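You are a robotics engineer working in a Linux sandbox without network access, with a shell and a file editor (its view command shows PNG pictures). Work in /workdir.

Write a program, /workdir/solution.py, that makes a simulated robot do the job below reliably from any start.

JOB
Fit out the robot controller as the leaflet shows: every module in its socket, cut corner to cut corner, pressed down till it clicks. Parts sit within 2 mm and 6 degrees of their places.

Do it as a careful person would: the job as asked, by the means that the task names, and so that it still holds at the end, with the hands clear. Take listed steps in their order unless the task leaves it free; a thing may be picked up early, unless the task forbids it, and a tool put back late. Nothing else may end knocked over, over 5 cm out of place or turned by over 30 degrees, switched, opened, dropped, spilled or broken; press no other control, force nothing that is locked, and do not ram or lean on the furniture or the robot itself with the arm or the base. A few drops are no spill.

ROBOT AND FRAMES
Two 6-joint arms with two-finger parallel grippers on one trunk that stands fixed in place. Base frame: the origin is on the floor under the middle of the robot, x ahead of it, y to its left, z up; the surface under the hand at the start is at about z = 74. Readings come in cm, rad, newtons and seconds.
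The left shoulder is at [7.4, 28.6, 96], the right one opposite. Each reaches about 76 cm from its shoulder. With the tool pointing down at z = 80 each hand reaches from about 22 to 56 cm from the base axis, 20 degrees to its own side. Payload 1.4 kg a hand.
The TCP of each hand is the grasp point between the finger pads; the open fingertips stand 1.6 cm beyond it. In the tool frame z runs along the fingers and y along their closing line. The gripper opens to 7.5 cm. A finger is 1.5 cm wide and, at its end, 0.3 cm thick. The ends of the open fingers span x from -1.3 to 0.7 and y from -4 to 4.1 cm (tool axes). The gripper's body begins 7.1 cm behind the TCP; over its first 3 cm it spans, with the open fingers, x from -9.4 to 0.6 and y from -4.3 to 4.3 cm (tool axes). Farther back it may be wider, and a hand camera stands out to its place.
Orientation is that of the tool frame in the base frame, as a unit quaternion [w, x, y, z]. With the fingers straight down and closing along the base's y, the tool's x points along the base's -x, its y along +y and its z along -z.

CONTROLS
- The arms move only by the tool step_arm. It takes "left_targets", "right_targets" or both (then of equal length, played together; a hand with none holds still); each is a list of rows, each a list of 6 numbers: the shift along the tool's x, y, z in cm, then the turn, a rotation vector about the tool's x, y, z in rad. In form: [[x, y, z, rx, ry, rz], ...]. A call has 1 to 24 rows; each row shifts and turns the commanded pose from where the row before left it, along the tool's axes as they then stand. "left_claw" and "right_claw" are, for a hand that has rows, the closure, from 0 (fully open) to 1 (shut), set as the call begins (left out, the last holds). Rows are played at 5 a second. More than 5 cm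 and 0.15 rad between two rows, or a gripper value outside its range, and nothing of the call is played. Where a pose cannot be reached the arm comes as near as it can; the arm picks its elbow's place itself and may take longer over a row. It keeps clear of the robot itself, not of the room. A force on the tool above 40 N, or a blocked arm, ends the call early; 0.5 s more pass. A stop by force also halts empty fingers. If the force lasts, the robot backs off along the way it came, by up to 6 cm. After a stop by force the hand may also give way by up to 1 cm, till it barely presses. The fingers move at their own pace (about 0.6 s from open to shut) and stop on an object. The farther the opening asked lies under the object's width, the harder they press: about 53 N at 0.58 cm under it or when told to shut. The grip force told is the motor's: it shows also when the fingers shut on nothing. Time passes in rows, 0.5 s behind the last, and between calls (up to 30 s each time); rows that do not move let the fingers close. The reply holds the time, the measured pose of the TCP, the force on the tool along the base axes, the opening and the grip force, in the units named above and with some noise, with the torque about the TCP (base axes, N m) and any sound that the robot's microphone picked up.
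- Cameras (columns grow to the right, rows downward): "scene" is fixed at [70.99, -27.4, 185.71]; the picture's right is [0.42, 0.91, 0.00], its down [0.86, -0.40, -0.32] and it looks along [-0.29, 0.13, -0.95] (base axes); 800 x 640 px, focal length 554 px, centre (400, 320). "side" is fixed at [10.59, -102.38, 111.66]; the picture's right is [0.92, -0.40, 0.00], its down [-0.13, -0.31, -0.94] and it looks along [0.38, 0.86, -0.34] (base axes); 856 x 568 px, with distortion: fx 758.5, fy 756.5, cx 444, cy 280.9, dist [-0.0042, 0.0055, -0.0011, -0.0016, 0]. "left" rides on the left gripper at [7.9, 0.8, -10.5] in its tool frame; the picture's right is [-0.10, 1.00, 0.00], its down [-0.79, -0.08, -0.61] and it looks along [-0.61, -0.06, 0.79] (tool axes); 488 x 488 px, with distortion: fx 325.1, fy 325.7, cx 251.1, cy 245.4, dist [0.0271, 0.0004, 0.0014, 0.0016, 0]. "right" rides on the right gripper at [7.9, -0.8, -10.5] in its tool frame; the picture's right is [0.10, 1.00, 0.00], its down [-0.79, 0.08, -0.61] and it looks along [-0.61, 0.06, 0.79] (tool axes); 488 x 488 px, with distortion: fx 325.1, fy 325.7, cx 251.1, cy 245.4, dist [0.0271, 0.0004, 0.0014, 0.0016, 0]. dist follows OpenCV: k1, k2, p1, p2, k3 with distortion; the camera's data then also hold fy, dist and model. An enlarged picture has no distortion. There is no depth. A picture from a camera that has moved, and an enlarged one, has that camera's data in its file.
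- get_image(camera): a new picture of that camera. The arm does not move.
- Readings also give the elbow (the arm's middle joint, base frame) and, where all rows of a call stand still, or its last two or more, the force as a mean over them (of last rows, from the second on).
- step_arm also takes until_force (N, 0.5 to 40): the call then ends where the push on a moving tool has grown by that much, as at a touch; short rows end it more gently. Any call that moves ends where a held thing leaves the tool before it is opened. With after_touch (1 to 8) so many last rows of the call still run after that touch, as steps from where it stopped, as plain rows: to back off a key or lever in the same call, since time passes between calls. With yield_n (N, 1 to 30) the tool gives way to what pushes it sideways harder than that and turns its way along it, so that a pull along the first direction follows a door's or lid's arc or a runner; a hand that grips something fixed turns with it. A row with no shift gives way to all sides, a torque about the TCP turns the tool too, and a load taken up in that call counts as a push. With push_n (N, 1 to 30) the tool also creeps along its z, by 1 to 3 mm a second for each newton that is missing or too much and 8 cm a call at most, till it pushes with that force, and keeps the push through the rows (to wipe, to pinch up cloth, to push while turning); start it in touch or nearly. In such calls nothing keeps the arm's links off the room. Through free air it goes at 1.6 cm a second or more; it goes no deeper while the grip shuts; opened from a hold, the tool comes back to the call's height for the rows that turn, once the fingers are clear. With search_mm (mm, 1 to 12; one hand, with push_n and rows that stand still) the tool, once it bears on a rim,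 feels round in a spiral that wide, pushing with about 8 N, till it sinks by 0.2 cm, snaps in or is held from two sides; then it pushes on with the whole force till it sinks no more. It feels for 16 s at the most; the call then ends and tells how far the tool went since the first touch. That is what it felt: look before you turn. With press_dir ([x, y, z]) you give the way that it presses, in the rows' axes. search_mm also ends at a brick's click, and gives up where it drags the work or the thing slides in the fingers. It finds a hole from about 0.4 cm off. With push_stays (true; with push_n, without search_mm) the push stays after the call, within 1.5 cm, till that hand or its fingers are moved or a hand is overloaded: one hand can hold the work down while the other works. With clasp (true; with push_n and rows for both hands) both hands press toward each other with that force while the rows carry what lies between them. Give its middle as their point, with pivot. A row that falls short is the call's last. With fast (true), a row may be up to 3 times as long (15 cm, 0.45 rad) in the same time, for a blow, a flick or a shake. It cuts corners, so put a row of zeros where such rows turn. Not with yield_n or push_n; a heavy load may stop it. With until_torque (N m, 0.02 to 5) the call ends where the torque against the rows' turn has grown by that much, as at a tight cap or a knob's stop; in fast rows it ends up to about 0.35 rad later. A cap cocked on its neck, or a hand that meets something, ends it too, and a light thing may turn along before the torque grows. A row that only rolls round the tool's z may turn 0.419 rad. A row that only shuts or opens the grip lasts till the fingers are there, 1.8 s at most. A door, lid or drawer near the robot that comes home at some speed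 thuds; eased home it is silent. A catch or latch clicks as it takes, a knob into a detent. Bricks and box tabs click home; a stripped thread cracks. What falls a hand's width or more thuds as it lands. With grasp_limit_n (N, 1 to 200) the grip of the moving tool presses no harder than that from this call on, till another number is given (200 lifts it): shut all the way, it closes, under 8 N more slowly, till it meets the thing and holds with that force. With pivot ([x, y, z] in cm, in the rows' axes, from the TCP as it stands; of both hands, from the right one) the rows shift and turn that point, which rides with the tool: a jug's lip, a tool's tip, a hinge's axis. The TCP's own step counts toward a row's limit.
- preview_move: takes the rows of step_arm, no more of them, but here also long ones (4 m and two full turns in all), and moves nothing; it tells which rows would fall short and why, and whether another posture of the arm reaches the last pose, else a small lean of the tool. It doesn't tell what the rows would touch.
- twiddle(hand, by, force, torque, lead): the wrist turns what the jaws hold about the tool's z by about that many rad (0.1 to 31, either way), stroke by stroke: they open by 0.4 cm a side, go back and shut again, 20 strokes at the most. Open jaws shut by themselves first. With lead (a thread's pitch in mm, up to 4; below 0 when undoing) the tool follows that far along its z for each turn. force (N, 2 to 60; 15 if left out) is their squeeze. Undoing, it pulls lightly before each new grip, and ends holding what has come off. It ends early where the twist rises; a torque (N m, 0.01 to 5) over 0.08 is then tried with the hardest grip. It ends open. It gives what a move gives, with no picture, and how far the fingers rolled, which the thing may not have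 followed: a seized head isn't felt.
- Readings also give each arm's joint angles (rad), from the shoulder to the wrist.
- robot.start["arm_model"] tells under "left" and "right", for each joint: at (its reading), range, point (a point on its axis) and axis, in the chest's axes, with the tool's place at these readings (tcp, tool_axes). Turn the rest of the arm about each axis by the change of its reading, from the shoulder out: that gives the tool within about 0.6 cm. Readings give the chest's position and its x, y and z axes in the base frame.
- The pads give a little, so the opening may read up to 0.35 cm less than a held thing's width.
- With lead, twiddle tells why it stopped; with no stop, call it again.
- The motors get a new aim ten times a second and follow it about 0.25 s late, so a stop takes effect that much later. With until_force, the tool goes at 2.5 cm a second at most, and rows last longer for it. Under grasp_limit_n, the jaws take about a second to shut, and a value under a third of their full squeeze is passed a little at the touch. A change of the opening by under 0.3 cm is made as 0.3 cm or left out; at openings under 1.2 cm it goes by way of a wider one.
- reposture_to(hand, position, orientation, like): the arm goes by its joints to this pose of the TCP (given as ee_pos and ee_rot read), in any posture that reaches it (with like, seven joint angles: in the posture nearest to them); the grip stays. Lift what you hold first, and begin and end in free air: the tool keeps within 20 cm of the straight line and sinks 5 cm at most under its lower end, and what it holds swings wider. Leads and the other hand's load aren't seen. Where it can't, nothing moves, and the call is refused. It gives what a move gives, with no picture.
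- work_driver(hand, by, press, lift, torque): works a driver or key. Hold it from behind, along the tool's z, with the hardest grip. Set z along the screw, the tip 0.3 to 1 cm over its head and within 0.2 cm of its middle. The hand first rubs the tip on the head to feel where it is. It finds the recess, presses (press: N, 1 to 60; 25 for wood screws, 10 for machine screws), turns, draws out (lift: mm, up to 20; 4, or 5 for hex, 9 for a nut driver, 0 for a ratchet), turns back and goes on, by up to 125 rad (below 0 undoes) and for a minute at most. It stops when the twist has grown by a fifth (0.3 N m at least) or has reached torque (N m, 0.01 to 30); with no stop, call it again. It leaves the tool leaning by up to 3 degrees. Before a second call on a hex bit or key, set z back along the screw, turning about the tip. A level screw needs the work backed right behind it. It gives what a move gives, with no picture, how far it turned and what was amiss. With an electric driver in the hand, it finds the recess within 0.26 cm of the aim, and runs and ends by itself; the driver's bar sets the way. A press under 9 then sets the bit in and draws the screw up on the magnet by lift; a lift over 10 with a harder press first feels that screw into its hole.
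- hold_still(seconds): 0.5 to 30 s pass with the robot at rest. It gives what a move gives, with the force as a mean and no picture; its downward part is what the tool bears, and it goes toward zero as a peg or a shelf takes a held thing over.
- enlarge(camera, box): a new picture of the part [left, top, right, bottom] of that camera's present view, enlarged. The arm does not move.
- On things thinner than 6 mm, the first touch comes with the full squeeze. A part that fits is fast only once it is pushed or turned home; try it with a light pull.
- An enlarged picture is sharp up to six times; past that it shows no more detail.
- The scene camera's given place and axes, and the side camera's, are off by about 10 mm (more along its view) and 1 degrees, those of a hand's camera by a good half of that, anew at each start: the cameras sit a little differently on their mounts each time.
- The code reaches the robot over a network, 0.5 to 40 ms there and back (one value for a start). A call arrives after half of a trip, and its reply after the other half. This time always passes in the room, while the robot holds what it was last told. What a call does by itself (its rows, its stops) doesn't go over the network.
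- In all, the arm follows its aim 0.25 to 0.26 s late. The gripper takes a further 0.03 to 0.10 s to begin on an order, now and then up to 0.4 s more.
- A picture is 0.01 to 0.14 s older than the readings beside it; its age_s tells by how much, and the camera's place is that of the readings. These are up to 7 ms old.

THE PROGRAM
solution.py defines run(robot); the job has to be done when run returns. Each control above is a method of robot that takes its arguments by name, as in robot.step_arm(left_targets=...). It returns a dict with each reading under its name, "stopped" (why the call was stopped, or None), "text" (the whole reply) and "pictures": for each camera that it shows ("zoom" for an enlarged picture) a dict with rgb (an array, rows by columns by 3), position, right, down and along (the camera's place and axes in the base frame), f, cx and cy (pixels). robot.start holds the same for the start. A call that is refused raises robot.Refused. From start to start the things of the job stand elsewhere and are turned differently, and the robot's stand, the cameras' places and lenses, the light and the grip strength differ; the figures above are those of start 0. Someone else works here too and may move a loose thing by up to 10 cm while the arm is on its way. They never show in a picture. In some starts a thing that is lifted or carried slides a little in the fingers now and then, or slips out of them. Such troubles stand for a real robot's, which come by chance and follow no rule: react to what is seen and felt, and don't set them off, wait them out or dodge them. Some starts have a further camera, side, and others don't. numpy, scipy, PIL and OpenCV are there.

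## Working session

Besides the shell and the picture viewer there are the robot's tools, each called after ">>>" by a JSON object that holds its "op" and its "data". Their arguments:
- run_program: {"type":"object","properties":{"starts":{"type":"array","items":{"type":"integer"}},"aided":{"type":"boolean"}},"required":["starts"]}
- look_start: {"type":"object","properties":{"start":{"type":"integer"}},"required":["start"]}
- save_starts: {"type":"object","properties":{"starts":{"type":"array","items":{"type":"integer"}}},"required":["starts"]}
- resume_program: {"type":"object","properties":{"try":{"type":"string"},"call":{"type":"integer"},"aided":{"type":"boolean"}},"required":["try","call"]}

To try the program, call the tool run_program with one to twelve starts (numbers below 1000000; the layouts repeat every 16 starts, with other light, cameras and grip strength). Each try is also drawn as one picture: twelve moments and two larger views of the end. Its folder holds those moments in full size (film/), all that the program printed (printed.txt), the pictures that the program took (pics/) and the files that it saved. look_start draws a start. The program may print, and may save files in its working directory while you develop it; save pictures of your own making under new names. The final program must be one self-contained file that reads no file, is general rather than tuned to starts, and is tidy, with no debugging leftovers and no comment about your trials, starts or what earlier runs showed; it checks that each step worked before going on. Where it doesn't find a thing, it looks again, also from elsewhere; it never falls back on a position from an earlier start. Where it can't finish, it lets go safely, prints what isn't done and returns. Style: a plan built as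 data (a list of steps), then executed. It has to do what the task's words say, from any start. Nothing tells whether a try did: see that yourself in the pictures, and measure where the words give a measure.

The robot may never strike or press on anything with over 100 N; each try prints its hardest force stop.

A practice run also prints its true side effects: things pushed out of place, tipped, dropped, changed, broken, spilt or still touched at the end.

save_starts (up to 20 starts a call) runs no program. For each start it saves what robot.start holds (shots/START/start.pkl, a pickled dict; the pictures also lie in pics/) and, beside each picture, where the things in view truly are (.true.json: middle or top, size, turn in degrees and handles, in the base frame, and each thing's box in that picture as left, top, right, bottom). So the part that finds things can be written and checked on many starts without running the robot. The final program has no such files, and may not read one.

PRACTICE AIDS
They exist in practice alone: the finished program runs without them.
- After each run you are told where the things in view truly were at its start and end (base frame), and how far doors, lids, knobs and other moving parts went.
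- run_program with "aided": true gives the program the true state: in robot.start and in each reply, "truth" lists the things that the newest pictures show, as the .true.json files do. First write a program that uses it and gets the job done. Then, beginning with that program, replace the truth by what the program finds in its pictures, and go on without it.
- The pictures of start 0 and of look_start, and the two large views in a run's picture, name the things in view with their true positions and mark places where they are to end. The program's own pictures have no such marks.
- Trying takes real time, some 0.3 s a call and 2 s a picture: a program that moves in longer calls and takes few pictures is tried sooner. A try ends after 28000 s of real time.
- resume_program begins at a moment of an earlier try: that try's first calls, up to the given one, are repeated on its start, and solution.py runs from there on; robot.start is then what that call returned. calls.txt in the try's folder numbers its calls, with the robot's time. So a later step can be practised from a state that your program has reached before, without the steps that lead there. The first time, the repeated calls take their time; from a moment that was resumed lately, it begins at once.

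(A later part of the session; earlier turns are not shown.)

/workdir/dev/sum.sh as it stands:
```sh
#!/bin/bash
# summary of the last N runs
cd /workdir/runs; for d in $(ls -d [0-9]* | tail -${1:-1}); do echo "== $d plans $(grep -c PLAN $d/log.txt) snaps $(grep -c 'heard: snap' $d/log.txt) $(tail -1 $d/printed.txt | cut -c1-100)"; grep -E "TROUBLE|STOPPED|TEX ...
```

>>> {"op": "run_program", "data": {"starts": [108,109,110,111,112,113,114,115,116,117,118,119]}}

```text
start 108: the program ran to its end; ended at 2402 s after 1833 calls; force stops 0; side effects: none; picture: runs/023_start108/film.png
truly, at the start (base frame, cm): power supply middle [46.5, 52.6, 76.0], turned -71.0 degrees; processor module middle [55.3, -23.1, 75.0], turned 35.0 degrees; large amplifier middle [33.4, 9.0, 75.3], turned 58.0 degrees; small amplifier middle [36.7, -2.1, 75.0], turned -6.0 degrees; large amplifier middle [61.5, 35.6, 75.3], turned -154.0 degrees; small amplifier middle [37.9, -20.7, 75.0], turned 28.0 degrees; large amplifier middle [57.2, 49.3, 75.3], turned 168.0 degrees; small amplifier middle [76.5, -32.1, 75.0], turned 56.0 degrees; safety relay middle [65.5, 51.8, 75.1], turned -135.0 degrees; fuse carrier middle [52.7, 30.6, 74.7], turned 29.0 degrees; safety relay middle [26.4, 33.7, 75.1], turned -54.0 degrees; fuse carrier middle [44.5, 28.6, 74.7], turned -151.0 degrees; backup battery middle [47.7, -48.1, 75.2], turned 50.0 degrees; green terminal block middle [54.9, -36.3, 74.9], turned -102.0 degrees; red terminal block middle [59.3, -31.6, 74.9], turned 170.0 degrees; grey terminal block middle [41.7, -30.1, 74.9], turned -119.0 degrees
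truly, at the end (base frame, cm): power supply middle [59.1, 20.0, 78.4], turned -90.0 degrees; processor module middle [59.1, 14.8, 78.4], turned -90.0 degrees; large amplifier middle [59.1, 10.3, 78.7], turned -90.0 degrees; small amplifier middle [59.1, -11.7, 78.0], turned -90.0 degrees; large amplifier middle [59.1, 0.9, 78.7], turned -90.0 degrees; small amplifier middle [59.1, -7.6, 78.0], turned -90.0 degrees; large amplifier middle [59.1, 5.6, 78.7], turned -90.0 degrees; small amplifier middle [59.1, -3.5, 78.0], turned -90.0 degrees; safety relay middle [50.3, 16.2, 77.3], turned -90.0 degrees; fuse carrier middle [50.3, 7.6, 76.8], turned -89.0 degrees; safety relay middle [50.3, 20.8, 77.4], turned -90.0 degrees; fuse carrier middle [50.3, 11.6, 76.8], turned -90.0 degrees; backup battery middle [50.3, 3.2, 77.2], turned -90.0 degrees; green terminal block middle [50.3, -1.6, 76.7], turned -90.0 degrees; red terminal block middle [50.3, -6.3, 76.7], turned -90.0 degrees; grey terminal block middle [50.3, -10.9, 76.8], turned -90.0 degrees
Every module has clicked into its socket.

start 109: the program ran to its end; ended at 1809 s after 1416 calls; force stops 0; side effects: none; picture: runs/023_start109/film.png
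truly, at the start (base frame, cm): power supply middle [71.4, 33.9, 76.0], turned 108.0 degrees; processor module middle [54.6, -56.4, 75.0], turned 129.0 degrees; large amplifier middle [33.4, -16.0, 75.3], turned 92.0 degrees; small amplifier middle [33.2, -45.0, 75.0], turned -120.0 degrees; large amplifier middle [26.3, 20.3, 75.3], turned 107.0 degrees; small amplifier middle [31.8, -27.8, 75.0], turned 62.0 degrees; large amplifier middle [51.7, 23.5, 75.3], turned 49.0 degrees; small amplifier middle [31.2, -56.2, 75.0], turned -34.0 degrees; safety relay middle [39.2, 23.2, 75.1], turned 139.0 degrees; fuse carrier middle [52.3, 35.4, 74.7], turned -48.0 degrees; safety relay middle [64.9, 46.0, 75.1], turned -92.0 degrees; fuse carrier middle [58.5, 14.3, 74.7], turned -79.0 degrees; backup battery middle [59.6, -35.3, 75.2], turned -139.0 degrees; green terminal block middle [48.9, -35.6, 74.9], turned 32.0 degrees; red terminal block middle [58.2, -46.2, 74.9], turned -65.0 degrees; grey terminal block middle [44.3, -60.0, 74.9], turned 133.0 degrees
truly, at the end (base frame, cm): power supply middle [54.1, 5.0, 78.4], turned -90.0 degrees; processor module middle [54.1, -0.2, 78.4], turned -90.0 degrees; large amplifier middle [54.1, -4.8, 78.7], turned -90.0 degrees; small amplifier middle [54.1, -22.6, 78.0], turned -90.0 degrees; large amplifier middle [54.1, -14.1, 78.7], turned -90.0 degrees; small amplifier middle [54.1, -26.8, 78.0], turned -90.0 degrees; large amplifier middle [54.1, -9.4, 78.7], turned -90.0 degrees; small amplifier middle [54.1, -18.5, 78.0], turned -91.0 degrees; safety relay middle [45.3, 5.8, 77.3], turned -90.0 degrees; fuse carrier middle [45.3, -3.4, 76.8], turned -90.0 degrees; safety relay middle [45.3, 1.2, 77.3], turned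 -90.0 degrees; fuse carrier middle [45.3, -7.4, 76.8], turned -90.0 degrees; backup battery middle [45.3, -11.8, 77.2], turned -90.0 degrees; green terminal block middle [45.3, -16.6, 76.7], turned -90.0 degrees; red terminal block middle [45.3, -21.3, 76.8], turned -90.0 degrees; grey terminal block middle [45.3, -26.0, 76.8], turned -90.0 degrees
Every module has clicked into its socket.

start 110: the program ran to its end; ended at 1738 s after 1378 calls; force stops 2, the hardest at 40 N; side effects: none; picture: runs/023_start110/film.png
truly, at the start (base frame, cm): power supply middle [63.9, 45.0, 76.0], turned 49.0 degrees; processor module middle [54.4, -37.8, 75.0], turned -140.0 degrees; large amplifier middle [62.5, 20.8, 75.3], turned -138.0 degrees; small amplifier middle [57.2, -28.2, 75.0], turned -19.0 degrees; large amplifier middle [51.6, 44.2, 75.3], turned -97.0 degrees; small amplifier middle [36.7, -56.6, 75.0], turned 170.0 degrees; large amplifier middle [51.6, 31.0, 75.3], turned -117.0 degrees; small amplifier middle [24.7, -32.3, 75.0], turned 16.0 degrees; safety relay middle [30.9, 33.7, 75.1], turned -22.0 degrees; fuse carrier middle [37.3, 43.2, 74.7], turned -111.0 degrees; safety relay middle [27.7, 12.8, 75.1], turned 40.0 degrees; fuse carrier middle [50.2, 21.8, 74.7], turned 104.0 degrees; backup battery middle [36.2, -30.7, 75.2], turned 66.0 degrees; green terminal block middle [37.8, -16.0, 74.9], turned -104.0 degrees; red terminal block middle [29.6, -11.9, 74.9], turned 117.0 degrees; grey terminal block middle [70.5, -42.2, 74.9], turned 66.0 degrees
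truly, at the end (base frame, cm): power supply middle [54.1, 10.0, 78.4], turned -90.0 degrees; processor module middle [54.1, 4.8, 78.4], turned -91.0 degrees; large amplifier middle [54.1, -9.1, 78.7], turned -90.0 degrees; small amplifier middle [54.1, -17.6, 78.0], turned -90.0 degrees; large amplifier middle [54.1, 0.3, 78.7], turned -90.0 degrees; small amplifier middle [54.1, -13.5, 78.0], turned -90.0 degrees; large amplifier middle [54.1, -4.4, 78.7], turned -90.0 degrees; small amplifier middle [54.1, -21.7, 78.0], turned -91.0 degrees; safety relay middle [45.3, 6.2, 77.3], turned -90.0 degrees; fuse carrier middle [45.3, 1.6, 76.8], turned -90.0 degrees; safety relay middle [45.3, 10.8, 77.4], turned -90.0 degrees; fuse carrier middle [45.3, -2.4, 76.8], turned -90.0 degrees; backup battery middle [45.3, -6.8, 77.2], turned -90.0 degrees; green terminal block middle [45.3, -11.6, 76.7], turned -90.0 degrees; red terminal block middle [45.3, -16.3, 76.7], turned -90.0 degrees; grey terminal block middle [45.3, -21.0, 76.7], turned -90.0 degrees
Every module has clicked into its socket.

start 111: the program ran to its end; ended at 1750 s after 1395 calls; force stops 0; side effects: none; picture: runs/023_start111/film.png
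truly, at the start (base frame, cm): power supply middle [46.5, 37.9, 76.0], turned -5.0 degrees; processor module middle [29.8, -29.4, 75.0], turned -169.0 degrees; large amplifier middle [34.4, 34.6, 75.3], turned 177.0 degrees; small amplifier middle [29.9, 10.0, 75.0], turned -101.0 degrees; large amplifier middle [34.6, 55.6, 75.3], turned 164.0 degrees; small amplifier middle [32.3, -6.1, 75.0], turned 100.0 degrees; large amplifier middle [51.3, 51.6, 75.3], turned -27.0 degrees; small amplifier middle [54.4, -21.9, 75.0], turned -163.0 degrees; safety relay middle [59.4, 60.8, 75.1], turned 76.0 degrees; fuse carrier middle [63.5, 40.0, 74.7], turned -174.0 degrees; safety relay middle [37.3, 3.2, 75.1], turned 179.0 degrees; fuse carrier middle [66.0, 33.8, 74.7], turned 135.0 degrees; backup battery middle [45.8, -26.0, 75.2], turned -18.0 degrees; green terminal block middle [46.4, -34.8, 74.9], turned 101.0 degrees; red terminal block middle [43.1, -17.1, 74.9], turned 124.0 degrees; grey terminal block middle [60.6, -32.5, 74.9], turned -56.0 degrees
truly, at the end (base frame, cm): power supply middle [54.1, 25.0, 78.4], turned -90.0 degrees; processor module middle [54.1, 19.8, 78.4], turned -90.0 degrees; large amplifier middle [54.1, 15.3, 78.7], turned -90.0 degrees; small amplifier middle [54.1, 1.5, 78.0], turned -90.0 degrees; large amplifier middle [54.1, 10.6, 78.7], turned -90.0 degrees; small amplifier middle [54.1, -2.6, 78.0], turned -90.0 degrees; large amplifier middle [54.1, 6.0, 78.7], turned -90.0 degrees; small amplifier middle [54.1, -6.7, 78.0], turned -90.0 degrees; safety relay middle [45.3, 21.2, 77.3], turned -90.0 degrees; fuse carrier middle [45.3, 16.6, 76.8], turned -90.0 degrees; safety relay middle [45.3, 25.8, 77.3], turned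 -90.0 degrees; fuse carrier middle [45.3, 12.6, 76.8], turned -90.0 degrees; backup battery middle [45.3, 8.2, 77.2], turned -90.0 degrees; green terminal block middle [45.3, 3.4, 76.7], turned -90.0 degrees; red terminal block middle [45.3, -1.3, 76.7], turned -90.0 degrees; grey terminal block middle [45.3, -6.0, 76.7], turned -90.0 degrees
Every module has clicked into its socket.

start 112: the program ran to its end; ended at 2006 s after 1566 calls; force stops 1, the hardest at 40 N; side effects: none; picture: runs/023_start112/film.png
truly, at the start (base frame, cm): power supply middle [54.7, 38.9, 76.0], turned -101.0 degrees; processor module middle [48.0, -38.0, 75.0], turned 89.0 degrees; large amplifier middle [27.6, -0.2, 75.3], turned -147.0 degrees; small amplifier middle [38.4, -59.4, 75.0], turned 171.0 degrees; large amplifier middle [64.8, 26.0, 75.3], turned 79.0 degrees; small amplifier middle [58.6, -45.7, 75.0], turned -74.0 degrees; large amplifier middle [35.6, 32.6, 75.3], turned -123.0 degrees; small amplifier middle [33.8, -37.5, 75.0], turned -20.0 degrees; safety relay middle [32.6, 22.2, 75.1], turned -120.0 degrees; fuse carrier middle [58.6, 15.1, 74.7], turned -135.0 degrees; safety relay middle [48.9, 19.1, 75.1], turned -41.0 degrees; fuse carrier middle [44.1, 38.7, 74.7], turned 48.0 degrees; backup battery middle [37.4, -10.8, 75.2], turned -156.0 degrees; green terminal block middle [36.7, -21.3, 74.9], turned 88.0 degrees; red terminal block middle [30.1, -48.5, 74.9], turned 143.0 degrees; grey terminal block middle [45.3, -50.6, 74.9], turned -131.0 degrees
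truly, at the end (base frame, cm): power supply middle [54.1, 5.0, 78.4], turned -90.0 degrees; processor module middle [54.1, -0.2, 78.4], turned -90.0 degrees; large amplifier middle [54.1, -9.4, 78.7], turned -90.0 degrees; small amplifier middle [54.1, -22.6, 78.0], turned -90.0 degrees; large amplifier middle [54.1, -14.1, 78.7], turned -90.0 degrees; small amplifier middle [54.1, -26.7, 78.0], turned -90.0 degrees; large amplifier middle [54.1, -4.7, 78.7], turned -90.0 degrees; small amplifier middle [56.8, -16.7, 80.2], turned -89.0 degrees; safety relay middle [45.3, 5.8, 77.3], turned -90.0 degrees; fuse carrier middle [45.3, -7.4, 76.8], turned -90.0 degrees; safety relay middle [45.3, 1.2, 77.3], turned -90.0 degrees; fuse carrier middle [45.3, -3.4, 76.8], turned -90.0 degrees; backup battery middle [45.3, -11.8, 77.2], turned -90.0 degrees; green terminal block middle [45.3, -16.6, 76.7], turned -90.0 degrees; red terminal block middle [45.3, -21.3, 76.7], turned -90.0 degrees; grey terminal block middle [45.3, -26.0, 76.7], turned -90.0 degrees
Not clicked home: J4.

start 113: the program ran to its end; ended at 2038 s after 1560 calls; force stops 0; side effects: none; picture: runs/023_start113/film.png
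truly, at the start (base frame, cm): power supply middle [64.4, 39.8, 76.0], turned -159.0 degrees; processor module middle [41.5, -28.4, 75.0], turned 33.0 degrees; large amplifier middle [58.8, 30.6, 75.3], turned -28.0 degrees; small amplifier middle [41.7, -45.8, 75.0], turned -119.0 degrees; large amplifier middle [38.0, 21.5, 77.5], turned 45.0 degrees; small amplifier middle [26.6, -27.9, 75.0], turned 115.0 degrees; large amplifier middle [47.4, 31.4, 75.3], turned 113.0 degrees; small amplifier middle [62.2, -46.2, 75.0], turned 44.0 degrees; safety relay middle [48.7, 46.4, 75.1], turned -91.0 degrees; fuse carrier middle [27.2, 25.1, 74.7], turned -120.0 degrees; safety relay middle [32.9, 2.5, 75.1], turned -66.0 degrees; fuse carrier middle [35.9, 55.2, 74.7], turned -59.0 degrees; backup battery middle [64.9, -31.8, 75.2], turned -100.0 degrees; green terminal block middle [37.5, -5.9, 74.9], turned 176.0 degrees; red terminal block middle [64.4, -5.8, 74.9], turned 25.0 degrees; grey terminal block middle [60.7, -20.2, 74.9], turned 114.0 degrees
truly, at the end (base frame, cm): power supply middle [54.1, 20.0, 78.4], turned -90.0 degrees; processor module middle [54.1, 14.8, 78.4], turned -90.0 degrees; large amplifier middle [54.1, 0.9, 78.7], turned -90.0 degrees; small amplifier middle [54.1, -7.6, 78.0], turned -90.0 degrees; large amplifier middle [54.1, 10.3, 78.7], turned -90.0 degrees; small amplifier middle [54.1, -11.7, 78.0], turned -90.0 degrees; large amplifier middle [54.1, 5.6, 78.7], turned -90.0 degrees; small amplifier middle [54.1, -3.5, 78.0], turned -90.0 degrees; safety relay middle [45.3, 16.2, 77.3], turned -90.0 degrees; fuse carrier middle [45.3, 11.6, 76.8], turned -90.0 degrees; safety relay middle [45.3, 20.8, 77.3], turned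 -90.0 degrees; fuse carrier middle [45.3, 7.6, 76.8], turned -90.0 degrees; backup battery middle [45.3, 3.2, 77.2], turned -90.0 degrees; green terminal block middle [45.3, -1.6, 76.7], turned -90.0 degrees; red terminal block middle [45.3, -6.3, 76.8], turned -90.0 degrees; grey terminal block middle [45.3, -11.0, 76.7], turned -90.0 degrees
Every module has clicked into its socket.

start 114: the program ran to its end; ended at 2020 s after 1560 calls; force stops 0; side effects: none; picture: runs/023_start114/film.png
truly, at the start (base frame, cm): power supply middle [76.6, 23.6, 76.0], turned 168.0 degrees; processor module middle [37.7, -19.1, 75.0], turned 112.0 degrees; large amplifier middle [37.4, -4.5, 75.3], turned -137.0 degrees; small amplifier middle [44.0, -57.1, 75.0], turned 134.0 degrees; large amplifier middle [62.9, 24.9, 75.3], turned 7.0 degrees; small amplifier middle [58.4, -41.2, 75.0], turned -106.0 degrees; large amplifier middle [40.9, 48.3, 75.3], turned 47.0 degrees; small amplifier middle [35.0, -32.1, 75.0], turned 112.0 degrees; safety relay middle [40.9, 9.9, 75.1], turned 142.0 degrees; fuse carrier middle [54.3, 23.8, 74.7], turned -80.0 degrees; safety relay middle [55.5, 40.4, 75.1], turned -89.0 degrees; fuse carrier middle [42.4, 29.9, 74.7], turned 91.0 degrees; backup battery middle [48.6, -42.3, 75.2], turned -139.0 degrees; green terminal block middle [62.8, -32.3, 74.9], turned -161.0 degrees; red terminal block middle [73.0, -44.2, 74.9], turned -21.0 degrees; grey terminal block middle [40.3, -48.2, 74.9], turned -136.0 degrees
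truly, at the end (base frame, cm): power supply middle [59.1, 10.0, 78.4], turned -91.0 degrees; processor module middle [59.1, 4.8, 78.4], turned -90.0 degrees; large amplifier middle [59.1, -4.4, 78.7], turned -90.0 degrees; small amplifier middle [59.1, -13.5, 78.0], turned -90.0 degrees; large amplifier middle [59.1, 0.3, 78.8], turned -90.0 degrees; small amplifier middle [59.1, -21.7, 78.0], turned -90.0 degrees; large amplifier middle [59.1, -9.1, 78.8], turned -90.0 degrees; small amplifier middle [59.1, -17.6, 78.0], turned -90.0 degrees; safety relay middle [50.3, 10.8, 77.3], turned -90.0 degrees; fuse carrier middle [50.3, -2.4, 76.8], turned -90.0 degrees; safety relay middle [50.3, 6.2, 77.3], turned -90.0 degrees; fuse carrier middle [50.3, 1.6, 76.8], turned -90.0 degrees; backup battery middle [50.3, -6.8, 77.2], turned -90.0 degrees; green terminal block middle [50.3, -11.6, 76.7], turned -90.0 degrees; red terminal block middle [50.3, -16.3, 76.8], turned -90.0 degrees; grey terminal block middle [50.3, -21.0, 76.7], turned -91.0 degrees
Every module has clicked into its socket.

start 115: the program ran to its end; ended at 1760 s after 1339 calls; force stops 0; side effects: none; picture: runs/023_start115/film.png
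truly, at the start (base frame, cm): power supply middle [59.5, 33.8, 76.0], turned 143.0 degrees; processor module middle [30.1, -29.3, 75.0], turned 145.0 degrees; large amplifier middle [45.4, 40.2, 75.3], turned 51.0 degrees; small amplifier middle [26.5, -44.4, 75.0], turned 180.0 degrees; large amplifier middle [61.8, 43.9, 75.3], turned 89.0 degrees; small amplifier middle [69.9, -38.4, 75.0], turned 110.0 degrees; large amplifier middle [59.2, 19.1, 75.3], turned 161.0 degrees; small amplifier middle [46.4, -49.4, 75.0], turned 72.0 degrees; safety relay middle [34.8, 38.0, 75.1], turned -154.0 degrees; fuse carrier middle [50.4, 31.4, 74.7], turned -92.0 degrees; safety relay middle [49.6, 19.4, 75.1], turned 69.0 degrees; fuse carrier middle [36.4, 17.2, 74.7], turned 40.0 degrees; backup battery middle [55.0, -42.6, 75.2], turned -92.0 degrees; green terminal block middle [33.0, -3.1, 74.9], turned 76.0 degrees; red terminal block middle [62.0, -64.3, 74.9], turned 64.0 degrees; grey terminal block middle [30.6, -59.3, 74.9], turned 9.0 degrees
truly, at the end (base frame, cm): power supply middle [54.1, 5.0, 78.4], turned -90.0 degrees; processor module middle [54.1, -0.2, 78.4], turned -90.0 degrees; large amplifier middle [54.1, -9.4, 78.7], turned -90.0 degrees; small amplifier middle [54.1, -26.7, 78.0], turned -90.0 degrees; large amplifier middle [54.1, -14.1, 78.7], turned -90.0 degrees; small amplifier middle [54.1, -18.5, 78.0], turned -90.0 degrees; large amplifier middle [54.1, -4.8, 78.7], turned -90.0 degrees; small amplifier middle [54.1, -22.6, 78.0], turned -91.0 degrees; safety relay middle [45.3, 5.8, 77.4], turned -91.0 degrees; fuse carrier middle [45.3, -7.4, 76.8], turned -90.0 degrees; safety relay middle [45.3, 1.2, 77.3], turned -90.0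 degrees; fuse carrier middle [45.3, -3.4, 76.8], turned -90.0 degrees; backup battery middle [45.3, -11.8, 77.2], turned -90.0 degrees; green terminal block middle [45.3, -16.6, 76.7], turned -90.0 degrees; red terminal block middle [45.3, -21.3, 76.7], turned -90.0 degrees; grey terminal block middle [45.3, -26.0, 76.7], turned -90.0 degrees
Every module has clicked into its socket.

start 116: the program ran to its end; ended at 1683 s after 1334 calls; force stops 0; side effects: none; picture: runs/023_start116/film.png
truly, at the start (base frame, cm): power supply middle [42.1, 29.4, 76.0], turned 146.0 degrees; processor module middle [50.3, -26.2, 75.0], turned -44.0 degrees; large amplifier middle [56.0, 26.8, 77.5], turned -83.0 degrees; small amplifier middle [52.9, -36.2, 75.0], turned 64.0 degrees; large amplifier middle [51.3, 34.8, 75.3], turned 6.0 degrees; small amplifier middle [36.5, -23.1, 75.0], turned 106.0 degrees; large amplifier middle [64.5, 35.8, 75.3], turned -10.0 degrees; small amplifier middle [30.6, -37.4, 75.0], turned -64.0 degrees; safety relay middle [61.1, 58.2, 75.1], turned 77.0 degrees; fuse carrier middle [23.1, 34.2, 74.7], turned 72.0 degrees; safety relay middle [32.0, 36.3, 75.1], turned -156.0 degrees; fuse carrier middle [31.2, 11.6, 74.7], turned 167.0 degrees; backup battery middle [64.3, -31.5, 75.2], turned -111.0 degrees; green terminal block middle [53.8, -44.0, 74.9], turned -108.0 degrees; red terminal block middle [38.8, -10.3, 74.9], turned -135.0 degrees; grey terminal block middle [74.8, -37.3, 74.9], turned -9.0 degrees
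truly, at the end (base frame, cm): power supply middle [54.1, 20.0, 78.4], turned -90.0 degrees; processor module middle [54.1, 14.8, 78.4], turned -90.0 degrees; large amplifier middle [54.1, 10.3, 78.7], turned -90.0 degrees; small amplifier middle [54.1, -3.5, 78.0], turned -90.0 degrees; large amplifier middle [54.1, 5.6, 78.7], turned -90.0 degrees; small amplifier middle [54.1, -7.6, 78.0], turned -90.0 degrees; large amplifier middle [54.1, 0.9, 78.8], turned -90.0 degrees; small amplifier middle [54.1, -11.7, 78.0], turned -90.0 degrees; safety relay middle [45.3, 16.2, 77.3], turned -90.0 degrees; fuse carrier middle [45.3, 7.6, 76.8], turned -90.0 degrees; safety relay middle [45.3, 20.8, 77.4], turned -90.0 degrees; fuse carrier middle [45.3, 11.6, 76.8], turned -90.0 degrees; backup battery middle [45.3, 3.2, 77.2], turned -91.0 degrees; green terminal block middle [45.3, -1.6, 76.7], turned -91.0 degrees; red terminal block middle [45.3, -6.3, 76.7], turned -90.0 degrees; grey terminal block middle [45.3, -11.0, 76.8], turned -90.0 degrees
Every module has clicked into its socket.

start 117: the program ran to its end; ended at 1556 s after 1274 calls; force stops 1, the hardest at 40 N; side effects: none; picture: runs/023_start117/film.png
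truly, at the start (base frame, cm): power supply middle [48.2, 33.5, 76.0], turned 103.0 degrees; processor module middle [22.4, -31.6, 75.0], turned 60.0 degrees; large amplifier middle [72.3, 46.8, 75.3], turned -24.0 degrees; small amplifier middle [48.2, -24.8, 75.0], turned -122.0 degrees; large amplifier middle [35.7, 49.3, 75.3], turned 28.0 degrees; small amplifier middle [36.5, -41.8, 75.0], turned 154.0 degrees; large amplifier middle [54.6, 44.7, 75.3], turned 13.0 degrees; small amplifier middle [58.5, -32.9, 75.0], turned 48.0 degrees; safety relay middle [57.6, 26.6, 75.1], turned 87.0 degrees; fuse carrier middle [27.8, 1.3, 74.7], turned -48.0 degrees; safety relay middle [31.4, 35.8, 75.1], turned 175.0 degrees; fuse carrier middle [33.8, 16.0, 74.7], turned 105.0 degrees; backup battery middle [49.8, -45.4, 75.2], turned -8.0 degrees; green terminal block middle [32.7, -4.8, 74.9], turned -42.0 degrees; red terminal block middle [62.5, -24.7, 74.9], turned 128.0 degrees; grey terminal block middle [32.4, -13.0, 74.9], turned 36.0 degrees
truly, at the end (base frame, cm): power supply middle [54.1, 15.0, 78.4], turned -90.0 degrees; processor module middle [54.1, 9.8, 78.4], turned -90.0 degrees; large amplifier middle [54.2, -4.1, 78.8], turned -90.0 degrees; small amplifier middle [54.1, -16.7, 78.0], turned -90.0 degrees; large amplifier middle [54.1, 5.3, 78.7], turned -91.0 degrees; small amplifier middle [54.1, -12.6, 78.0], turned -90.0 degrees; large amplifier middle [54.1, 0.6, 78.7], turned -90.0 degrees; small amplifier middle [54.1, -8.5, 78.0], turned -90.0 degrees; safety relay middle [45.3, 11.2, 77.3], turned -90.0 degrees; fuse carrier middle [45.3, 2.6, 76.8], turned -90.0 degrees; safety relay middle [45.3, 15.8, 77.3], turned -90.0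 degrees; fuse carrier middle [45.3, 6.6, 76.8], turned -90.0 degrees; backup battery middle [45.3, -1.8, 77.2], turned -90.0 degrees; green terminal block middle [45.3, -6.6, 76.7], turned -90.0 degrees; red terminal block middle [45.3, -11.3, 76.7], turned -91.0 degrees; grey terminal block middle [45.3, -15.9, 76.8], turned -90.0 degrees
Every module has clicked into its socket.

start 118: the program ran to its end; ended at 1670 s after 1371 calls; force stops 0; side effects: none; picture: runs/023_start118/film.png
truly, at the start (base frame, cm): power supply middle [41.3, 36.4, 76.0], turned -21.0 degrees; processor module middle [46.0, -38.4, 75.0], turned -29.0 degrees; large amplifier middle [48.2, 47.6, 75.3], turned -27.0 degrees; small amplifier middle [32.3, -12.4, 75.0], turned -165.0 degrees; large amplifier middle [64.2, 9.0, 75.3], turned -11.0 degrees; small amplifier middle [57.7, -42.3, 75.0], turned 16.0 degrees; large amplifier middle [33.8, 14.1, 75.3], turned -86.0 degrees; small amplifier middle [66.3, -32.2, 75.0], turned 100.0 degrees; safety relay middle [57.5, 30.1, 75.1], turned 160.0 degrees; fuse carrier middle [71.2, 30.6, 74.7], turned -103.0 degrees; safety relay middle [57.3, 40.1, 75.1], turned -89.0 degrees; fuse carrier middle [52.9, 20.7, 74.7], turned -33.0 degrees; backup battery middle [32.6, -35.5, 75.2], turned -51.0 degrees; green terminal block middle [48.2, -47.4, 74.9], turned 31.0 degrees; red terminal block middle [40.3, -50.5, 74.9], turned -84.0 degrees; grey terminal block middle [69.3, -50.2, 74.9], turned -7.0 degrees
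truly, at the end (base frame, cm): power supply middle [54.1, 10.0, 78.4], turned -90.0 degrees; processor module middle [54.1, 4.8, 78.4], turned -90.0 degrees; large amplifier middle [54.1, -4.4, 78.8], turned -90.0 degrees; small amplifier middle [54.1, -21.7, 78.0], turned -90.0 degrees; large amplifier middle [54.1, 0.3, 78.7], turned -90.0 degrees; small amplifier middle [54.1, -17.6, 78.0], turned -90.0 degrees; large amplifier middle [54.1, -9.1, 78.7], turned -90.0 degrees; small amplifier middle [54.1, -13.5, 78.0], turned -90.0 degrees; safety relay middle [45.3, 6.2, 77.3], turned -90.0 degrees; fuse carrier middle [45.3, -2.4, 76.8], turned -91.0 degrees; safety relay middle [45.3, 10.8, 77.3], turned -90.0 degrees; fuse carrier middle [45.3, 1.6, 76.8], turned -91.0 degrees; backup battery middle [45.3, -6.8, 77.2], turned -90.0 degrees; green terminal block middle [45.3, -11.6, 76.7], turned -90.0 degrees; red terminal block middle [45.3, -16.3, 76.7], turned -90.0 degrees; grey terminal block middle [45.3, -21.0, 76.7], turned -90.0 degrees
Every module has clicked into its socket.

start 119: the program ran to its end; ended at 1580 s after 1305 calls; force stops 1, the hardest at 40 N; side effects: none; picture: runs/023_start119/film.png
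truly, at the start (base frame, cm): power supply middle [47.5, 52.4, 76.0], turned 32.0 degrees; processor module middle [44.4, -53.4, 75.0], turned 24.0 degrees; large amplifier middle [61.2, 20.3, 75.3], turned -127.0 degrees; small amplifier middle [29.6, -45.3, 75.0], turned 9.0 degrees; large amplifier middle [47.0, 22.0, 75.3], turned -34.0 degrees; small amplifier middle [55.3, -48.1, 75.0], turned -141.0 degrees; large amplifier middle [65.2, 37.0, 75.3], turned -159.0 degrees; small amplifier middle [68.3, -39.0, 75.0], turned -117.0 degrees; safety relay middle [29.2, 9.2, 75.1], turned 71.0 degrees; fuse carrier middle [53.0, 29.7, 74.7], turned -98.0 degrees; safety relay middle [34.1, 38.7, 75.1], turned -96.0 degrees; fuse carrier middle [38.2, 22.1, 74.7], turned 157.0 degrees; backup battery middle [32.6, -7.5, 75.2], turned 22.0 degrees; green terminal block middle [32.9, -31.8, 74.9], turned 88.0 degrees; red terminal block middle [42.7, -29.3, 74.9], turned 172.0 degrees; grey terminal block middle [32.6, -21.0, 74.9], turned 34.0 degrees
truly, at the end (base frame, cm): power supply middle [54.1, 10.0, 78.4], turned -90.0 degrees; processor module middle [54.1, 4.8, 78.4], turned -90.0 degrees; large amplifier middle [54.1, -4.4, 78.7], turned -90.0 degrees; small amplifier middle [54.1, -13.5, 78.0], turned -90.0 degrees; large amplifier middle [54.1, 0.3, 78.7], turned -90.0 degrees; small amplifier middle [54.1, -17.6, 78.0], turned -90.0 degrees; large amplifier middle [54.1, -9.1, 78.7], turned -90.0 degrees; small amplifier middle [54.1, -21.7, 78.0], turned -90.0 degrees; safety relay middle [45.3, 6.2, 77.3], turned -90.0 degrees; fuse carrier middle [45.3, -2.4, 76.8], turned -90.0 degrees; safety relay middle [45.3, 10.8, 77.3], turned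 -90.0 degrees; fuse carrier middle [45.3, 1.6, 76.8], turned -90.0 degrees; backup battery middle [45.3, -6.8, 77.2], turned -90.0 degrees; green terminal block middle [45.3, -11.6, 76.7], turned -90.0 degrees; red terminal block middle [45.3, -16.3, 76.7], turned -90.0 degrees; grey terminal block middle [45.3, -21.0, 76.7], turned -90.0 degrees
Every module has clicked into its socket.
```

```bash
cd /workdir
bash dev/sum.sh 12
```

```text
== 023_start108 plans 48 snaps 16 Every module has clicked into its socket.
[134 214] TROUBLE the power supply needed a closer look
[233 348] TROUBLE the processor module needed a closer look
[361 509] STOPPED stopped in row 8 (left hand): the held thing left the tool; the commanded pose is now the measured one
[361 509] TEXT heard: thud
[361 509] TROUBLE a module has slipped out of the left hand
[556 775]   PRESS outside
[656 902] STOPPED stopped in row 5 (right hand): the held thing left the tool; the commanded pose is now the measured one
[656 902] TROUBLE a module has slipped out of the right hand
[736 1029] STOPPED stopped in row 7 (right hand): the held thing left the tool; the commanded pose is now the measured one
[736 1029] TROUBLE a module has slipped out of the right hand
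[858 1201] TROUBLE the right arm does not get to its place
[989 1387] STOPPED stopped in row 4 (right hand): the held thing left the tool; the commanded pose is now the measured one
[989 1387] TROUBLE a module has slipped out of the right hand
[1138 1589] TROUBLE the safety relay lies otherwise than planned for
[1139 1589] PLAN drag left safety relay (67.5,54.0,75.10)+x/0 yaw-124 [-3.86 -1.04  0.  ]
[1142 1598] TROUBLE the safety relay lies otherwise than planned for
[1143 1598] PLAN drag left safety relay (66.4,54.0,75.10)+x/0 yaw-124 [-3.86 -1.04  0.  ]
[1449 1962]   PRESS outside
[1457 1970]   PRESS outside
[1474 1985]   PRESS outside
[1601 2137] TROUBLE the green terminal block lies otherwise than planned for
[1811 2369]   PRESS outside
== 023_start109 plans 37 snaps 16 Every module has clicked into its socket.
[412 558] TROUBLE the large amplifier is not where it was
[438 604] PLAN drag left large amplifier (21.5,10.0,75.30)+x/0 yaw123 [16.  0.  0.]
[1107 1468] TROUBLE the backup battery needed a closer look
== 023_start110 plans 35 snaps 16 Every module has clicked into its socket.
[912 1175] STOPPED stopped in row 6 (left hand): the force on the tool passed its limit at 40 N (the readings are from after the s
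[1089 1409] TROUBLE the backup battery needed a closer look
[1256 1587] STOPPED stopped in row 7 (right hand): the force on the tool passed its limit at 40 N (the readings are from after the
== 023_start111 plans 36 snaps 16 Every module has clicked into its socket.
[269 397]   PRESS outside
[1071 1354] TROUBLE the backup battery needed a closer look
== 023_start112 plans 41 snaps 15 Not clicked home: J4.
[131 219] TROUBLE the power supply needed a closer look
[505 690]   PRESS outside
[518 702]   PRESS outside
[531 714]   PRESS outside
[546 728]   PRESS outside
[560 741]   PRESS outside
[582 773] STOPPED stopped in row 13 (right hand): the arm was blocked; the commanded pose is now the measured one
[583 774]   PRESS stuck
[586 776] PLAN tamp right J4
[604 798]   PRESS tipped
[605 800] TROUBLE the small amplifier does not click in J4
[606 800] PLAN tamp right J4
[619 817] STOPPED stopped in row 2 (right hand): the force on the tool passed its limit at 40 N (the readings are from after the s
[620 818]   PRESS tipped
[621 819] TROUBLE the small amplifier does not click in J4
[622 819] PLAN tamp right J4
[634 835]   PRESS tipped
[635 836] TROUBLE the small amplifier does not click in J4
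[636 836] PLAN tamp right J4
[649 854]   PRESS tipped
[650 855] TROUBLE the small amplifier does not click in J4
[698 907] STOPPED stopped in row 4 (right hand): the held thing left the tool; the commanded pose is now the measured one
[698 907] TROUBLE a module has slipped out of the right hand
[739 980] STOPPED stopped in row 7 (right hand): the held thing left the tool; the commanded pose is now the measured one
[739 980] TROUBLE a module has slipped out of the right hand
[855 1157] STOPPED stopped in row 7 (right hand): the held thing left the tool; the commanded pose is now the measured one
[855 1157] TEXT heard: thud
[855 1157] TROUBLE a module has slipped out of the right hand
[1255 1645] TROUBLE the backup battery needed a closer look
== 023_start113 plans 41 snaps 16 Every module has clicked into its socket.
[114 198] PLAN drag right red terminal block (63.4,-7.0,74.90)+x/0 yaw46 [-0. -7.  0.]
[174 310] STOPPED stopped in row 10 (left hand): the held thing left the tool; the commanded pose is now the measured one
[174 310] TROUBLE a module has slipped out of the left hand
[367 558]   PRESS outside
[494 711] TROUBLE the large amplifier lies otherwise than planned for
[515 744] TROUBLE the large amplifier needed a closer look
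[552 790] TROUBLE the large amplifier is not where it was
== 023_start114 plans 40 snaps 16 Every module has clicked into its socket.
[154 242] TROUBLE the power supply is not where it was
[197 316] STOPPED stopped in row 7 (left hand): the held thing left the tool; the commanded pose is now the measured one
[197 316] TROUBLE a module has slipped out of the left hand
[391 584] STOPPED stopped in row 13 (left hand): the arm was blocked; the commanded pose is now the measured one
[435 632]   PRESS outside
[944 1255] STOPPED stopped in row 15 (left hand): the held thing left the tool; the commanded pose is now the measured one
[944 1255] TROUBLE a module has slipped out of the left hand
[1245 1661] TROUBLE the backup battery needed a closer look
== 023_start115 plans 34 snaps 16 Every module has clicked into its socket.
[230 343] TROUBLE the large amplifier is not where it was
[951 1245] TROUBLE the fuse carrier is not where it was
[1087 1466] TROUBLE the backup battery needed a closer look
== 023_start116 plans 35 snaps 16 Every module has clicked into its socket.
[748 941] STOPPED stopped in row 16 (left hand): the held thing left the tool; the commanded pose is now the measured one
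[748 941] TROUBLE a module has slipped out of the left hand
[775 992] PLAN tamp left K2
[1253 1558] PLAN drag right grey terminal block (76.8,-38.3,74.90)+x/0 yaw23 [-19.05 -11.     0.  ]
== 023_start117 plans 33 snaps 16 Every module has clicked into its socket.
[447 593] TROUBLE the large amplifier needed a closer look
[772 993] STOPPED stopped in row 5 (left hand): the force on the tool passed its limit at 40 N (the readings are from after the st
== 023_start118 plans 35 snaps 16 Every module has clicked into its socket.
[131 217] TROUBLE the large amplifier needed a closer look
[309 417] STOPPED stopped in row 13 (right hand): the arm was blocked; the commanded pose is now the measured one
[572 753] TROUBLE the small amplifier needed a closer look
[1079 1344] TROUBLE the backup battery needed a closer look
== 023_start119 plans 34 snaps 16 Every module has clicked into its socket.
[1233 1497] STOPPED stopped in row 4 (right hand): the force on the tool passed its limit at 40 N (the readings are from after the
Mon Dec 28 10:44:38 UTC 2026
```

View /workdir/runs/023_start112/film.png

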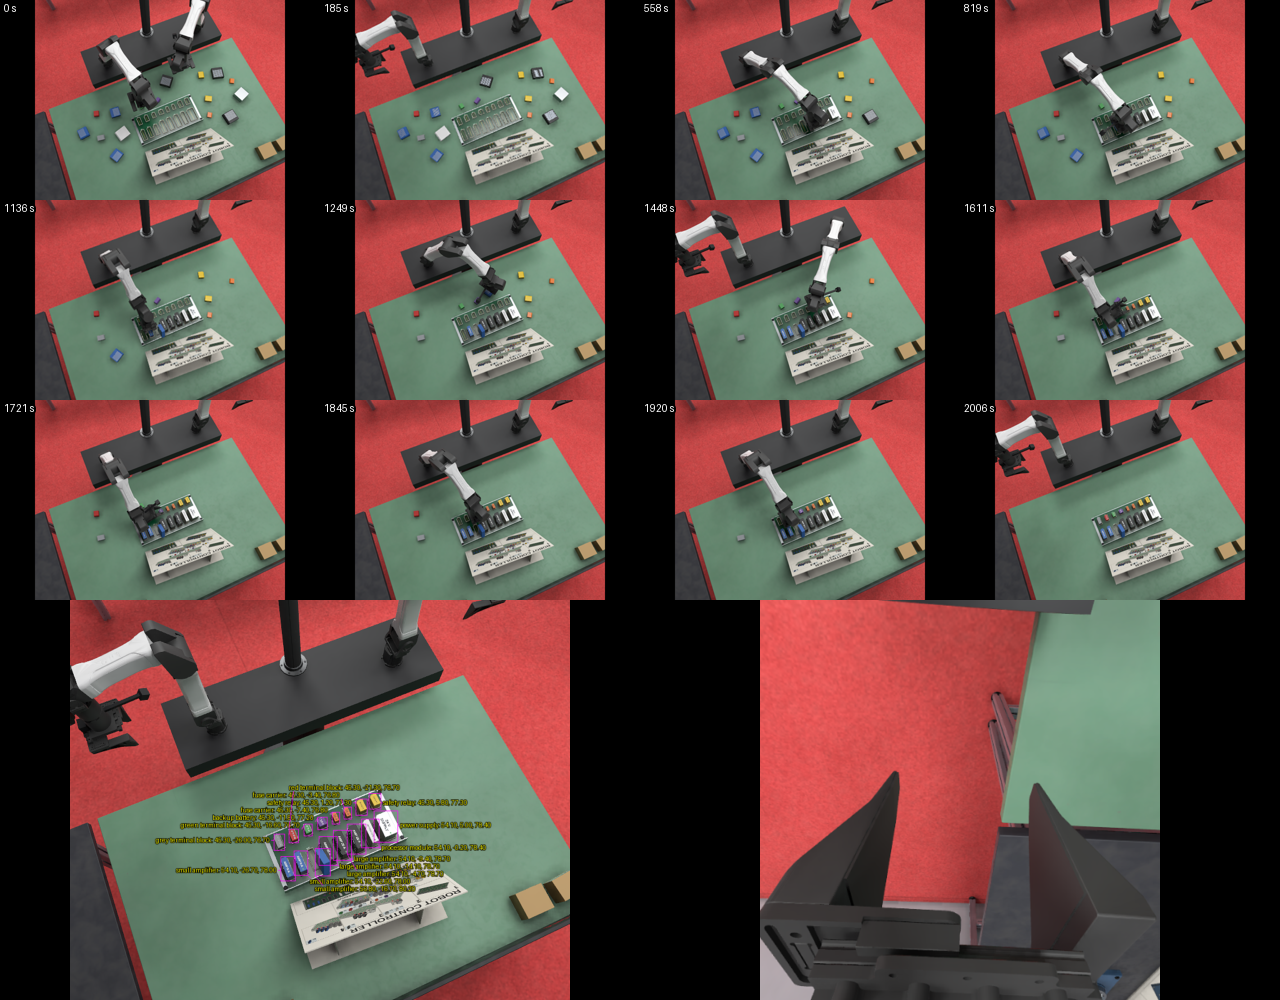

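```bash
cd /workdir/runs/023_start112; awk '{n=substr($1,2)+0} n>=455 && n<=606' log.txt | cut -c1-150 | grep -v "TEXT heard" ; ls dbg | awk -F_ '$1+0>=455 && $1+0<=600' | tr '\n' ' '; cat ../../dev/mont.py
```

```text
[455 634]   held large amplifier 0.8 133 off [ 0. -0. -0.] [-0.04 -0.04 -0.02] y -0.01 0.2s
[461 639]   sink [-0.01 -0.03 -0.32] 0.1 lag -0.82
[463 642]   push [-0. -0. -4.] off [-0.06 -0.06  0.69] F [0.2 0.6 3.1]
[464 643]   push [-0. -0. -7.] off [-0.09 -0.02  0.45] F [-0.9  0.1  5.3]
[465 644]   push [ -0.  -0. -10.] off [-0.09 -0.05  0.39] F [0.5 1.2 7.7]
[466 645]   push [ -0.  -0. -14.] off [-0.08 -0.1   0.22] F [-4.3 -1.6  7.3]
[467 647]   push [ -0.  -0. -18.] off [-0.09 -0.11  0.16] F [-2.   0.5  8.5]
[468 650]   push [ -0.  -0. -23.] off [-0.06 -0.11 -0.19] F [-1.1  0.1  7.1]
[469 651]   push [0. 0. 0.] off [0.05 0.07 0.11] F [ 7.3  1.8 -1.1]
[469 651]   PRESS home
[470 652]   grip 3.3 3.26 F [1.6 0.1 0.5] lag -0.39
[473 654] PLAN right small amplifier (34.7,-39.3,75.00)+x/0 yaw-6 y45 -> J4 q [  7.28  31.24 127.62  32.86 132.3  105.85]
[476 661]   near small amplifier 0.95 200 (34.8,-39.4,74.98)+x/0 yaw-6 off [ 0.02 -0.1  -0.02] 0.4 0.4s
[478 663]   sink [-0.07 -0.04 -0.04] 0.2 lag -0.03
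[479 663]   near small amplifier 0.94 200 (34.7,-39.5,74.94)+x/1 yaw-6 off [-0.03 -0.06 -0.04] 0.3 0.4s
[481 665]   sink [-0.02  0.1   0.01] 0.2 lag -0.03
[483 666]   sink [-0.03 -0.03  0.01] 0.1 lag -0.04
[485 669]   grip 0 5.92 F [1.1 0.1 1.5] lag -0.06
[487 671]   held small amplifier 0.88 101 off [ 0.13 -0.02  0.26] [-0.21  8.3   0.28] y -0.02 0.2s
[490 676]   held small amplifier 0.87 103 off [ 0.09  0.02 -0.15] [ 0.03  0.02 -0.05] y 0.0 0.3s
[491 678]   sink [-0.18  0.04  0.07] 0.3 lag -0.62
[492 678]   board 0.84 293 [ 0.06  0.14  0.06 -0.06  0.01 -0.16]
[493 678]   held small amplifier 0.85 103 off [ 0.03 -0.   -0.05] [-0.02  0.    0.04] y 0.0 0.2s
[500 683]   sink [ 0.04 -0.06 -0.1 ] 0.2 lag -0.3
[502 686]   push [-0. -0. -4.] off [-0.01  0.03  0.84] F [-1.2 -1.3  6.2]
[503 687]   push [-0. -0. -7.] off [ 0.   -0.04  0.71] F [-0.4 -0.3  9.1]
[504 688]   push [ -0.  -0. -10.] off [-0.04 -0.08  0.6 ] F [-2.4 -1.7 12.2]
[505 690]   push [0. 0. 0.] off [0.02 0.22 0.45] F [0.5 0.3 1.1]
[505 690]   PRESS outside
[507 692]   sink [ 0.14 -0.01 -0.2 ] 0.3 lag -0.56
[508 692]   board 0.87 288 [-0.12 -0.08 -0.02 -0.12 -0.01  0.16]
[509 692]   held small amplifier 0.85 103 off [ 0. -0. -0.] [ 0.   -0.01 -0.01] y 0.0 0.2s
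[513 695]   sink [0.02 0.03 0.04] 0.3 lag -0.74
[515 698]   push [-0. -0. -4.] off [0.11 0.03 0.91] F [-1.3 -1.1  4.9]
[516 699]   push [-0. -0. -7.] off [ 0.1  -0.02  0.8 ] F [ 0.9 -0.5  7.4]
[517 700]   push [ -0.  -0. -10.] off [ 0.07 -0.1   0.69] F [ 0.9 -0.7 12. ]
[518 702]   push [0. 0. 0.] off [0.11 0.2  0.48] F [-1.2  0.4 -0.2]
[518 702]   PRESS outside
[519 704]   sink [ 0.05  0.14 -0.24] 0.7 lag -1.0
[520 704]   board 0.84 268 [-0.08 -0.    0.04  0.03 -0.07  0.13]
[521 704]   held small amplifier 0.85 103 off [ 0.  0. -0.] [-0.01 -0.01  0.01] y 0.0 0.2s
[526 708]   sink [-0.02  0.01  0.09] 0.2 lag -0.36
[528 710]   push [-0. -0. -4.] off [-0.15  0.04  0.82] F [-1.2 -0.6  6.1]
[529 711]   push [-0. -0. -7.] off [-0.18 -0.02  0.66] F [-1.7 -0.4  8.3]
[530 712]   push [ -0.  -0. -10.] off [-0.2  -0.05  0.6 ] F [-1.  -1.2 12.9]
[531 714]   push [0. 0. 0.] off [-0.13  0.18  0.42] F [-0.4 -1.1 -0.4]
[531 714]   PRESS outside
[533 716]   sink [ 0.26 -0.05 -0.12] 0.3 lag -0.56
[534 716]   board 0.87 276 [-0.1   0.01  0.03  0.04 -0.06  0.17]
[535 716]   held small amplifier 0.85 103 off [-0. -0.  0.] [ 0.01 -0.01 -0.01] y 0.0 0.2s
[541 721]   sink [ 0.01 -0.03 -0.34] 0.2 lag -0.48
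[543 724]   push [-0. -0. -4.] off [0.17 0.08 0.84] F [-1.  -0.5  4.7]
[544 725]   push [-0. -0. -7.] off [0.16 0.02 0.7 ] F [-0.7 -0.5  7.9]
[545 726]   push [ -0.  -0. -10.] off [ 0.16 -0.03  0.63] F [ 2.5  0.2 11.4]
[546 728]   push [0. 0. 0.] off [0.03 0.3  0.42] F [-0.5 -0.4  0.4]
[546 728]   PRESS outside
[549 731]   sink [-0.13  0.1  -0.08] 0.2 lag -0.55
[550 731]   board 0.87 270 [-0.12 -0.02  0.01 -0.06 -0.01  0.14]
[551 731]   held small amplifier 0.85 104 off [ 0.01  0.   -0.01] [-0.01 -0.01 -0.01] y 0.0 0.2s
[555 734]   sink [ 0.04 -0.04 -0.27] 0.3 lag -0.57
[557 737]   push [-0. -0. -4.] off [0.14 0.05 0.87] F [ 2.5 -0.9  5.1]
[558 738]   push [-0. -0. -7.] off [ 0.06 -0.    0.75] F [0.4 0.8 8.8]
[559 739]   push [ -0.  -0. -10.] off [0.05 0.01 0.66] F [-0.4 -0.1 10.8]
[560 741]   push [0. 0. 0.] off [0.  0.2 0.5] F [-0.2  0.1 -0.3]
[560 741]   PRESS outside
[562 743]   sink [ 0.05 -0.14 -0.16] 0.7 lag -0.75
[563 743]   board 0.88 288 [-0.13 -0.05  0.02 -0.03 -0.09  0.17]
[564 743]   held small amplifier 0.85 104 off [-0. -0.  0.] [ 0.   -0.01  0.01] y 0.0 0.2s
[572 750]   sink [-0.05  0.06 -0.11] 0.2 lag -0.26
[574 752]   push [-0. -0. -4.] off [-0.06  0.25  0.38] F [-4.7  0.3  5.8]
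[575 754]   push [-0. -0. -7.] off [-0.01  0.04  0.22] F [-0.1  0.5  7. ]
[576 755]   push [ -0.  -0. -10.] off [-0.05  0.01  0.12] F [-0.3  1.9 11.1]
[577 756]   push [ -0.  -0. -14.] off [-0.05  0.03  0.07] F [-1.5  0.7 10.2]
[578 758]   push [ -0.  -0. -18.] off [-0.06  0.08  0.03] F [-1.7 -0.3  8.9]
[579 761]   push [ -0.  -0. -23.] off [-0.01  0.04  0.02] F [3.5 0.3 9.4]
[580 765]   push [ -0.  -0. -28.] off [-0.09  0.01 -0.07] F [-2.3  0.8  8.5]
[581 770]   push [ -0.  -0. -34.] off [-0.03 -0.08 -0.08] F [0.3 0.5 8.4]
[582 773] STOPPED stopped in row 13 (right hand): the arm was blocked; the commanded pose is now the measured one
[582 773]   push [ -0.  -0. -41.] off [-0.15  0.36  0.23] F [-2.2  0.8  1.7]
[583 774]   push [0. 0. 0.] off [-0.08  0.18 -0.02] F [-4.8  2.4  2.5]
[583 774]   PRESS stuck
[584 775]   grip 6.7 6.73 F [-0.5 -0.2  0.1] lag -0.98
[586 776] PLAN tamp right J4
[589 781]   ANEW [0.69 1.25]
[591 782]   board 0.75 338 [ 0.03  0.09  0.06  0.09  0.07 -0.05]
[596 786]   sink [-0.02 -0.04  0.08] 0.1 lag -0.34
[598 788]   push [-0. -0. -4.] off [-0.01 -0.11  0.24] F [-0.7  0.7  2.7]
[599 790]   push [-0. -0. -7.] off [-0.02 -0.12  0.18] F [1.2 0.6 8.3]
[600 790]   push [ -0.  -0. -10.] off [-0.04 -0.11  0.08] F [ 1.6  1.2 10. ]
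[601 792]   push [ -0.  -0. -14.] off [-0.01 -0.15  0.05] F [1.1 1.5 9.7]
[602 794]   push [ -0.  -0. -18.] off [-0.06  0.07 -0.1 ] F [-0.3  1.2  8.3]
[603 797]   push [ -0.  -0. -23.] off [-1.5  -0.64 -3.13] F [ 0.7  0.7 -0.1]
[604 798]   push [0. 0. 0.] off [ 0.04  0.06 -0.22] F [ 0.7 -0.2 -1.5]
[604 798]   PRESS tipped
[605 800] TROUBLE the small amplifier does not click in J4
[606 800] PLAN tamp right J4
0455_held.jpg 0476_near.jpg 0479_near.jpg 0487_held.jpg 0490_held.jpg 0492_board.jpg 0493_held.jpg 0508_board.jpg 0509_held.jpg 0520_board.jpg 0521_held.jpg 0534_board.jpg 0535_held.jpg 0550_board.jpg 0551_held.jpg 0563_board.jpg 0564_held.jpg 0591_board.jpg import sys,pickle
from PIL import Image
def mont(ims,out,cols=3,scale=1):
    w=max(i.size[0] for i in ims);h=max(i.size[1] for i in ims)
    W=Image.new('RGB',(w*min(cols,len(ims)),h*((len(ims)+cols-1)//cols)))
    for j,i in enumerate(ims): W.paste(i,((j%cols)*w,(j//cols)*h))
    if scale!=1: W=W.resize((int(W.size[0]*scale),int(W.size[1]*scale)),Image.LANCZOS)
    W.save(out)
if __name__=='__main__':
    mont([Image.open(f) for f in sys.argv[3:]],'/workdir/v/a.png',int(sys.argv[1]),float(sys.argv[2]))
```

```bash
cd /workdir/runs/023_start112/dbg; python /workdir/dev/mont.py 3 0.85 0479_near.jpg 0487_held.jpg 0490_held.jpg 0564_held.jpg 0563_board.jpg 0591_board.jpg; python -c "
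from PIL import Image;print(Image.open('/workdir/v/a.png').size)"
```

```text
(1866, 1244)
```

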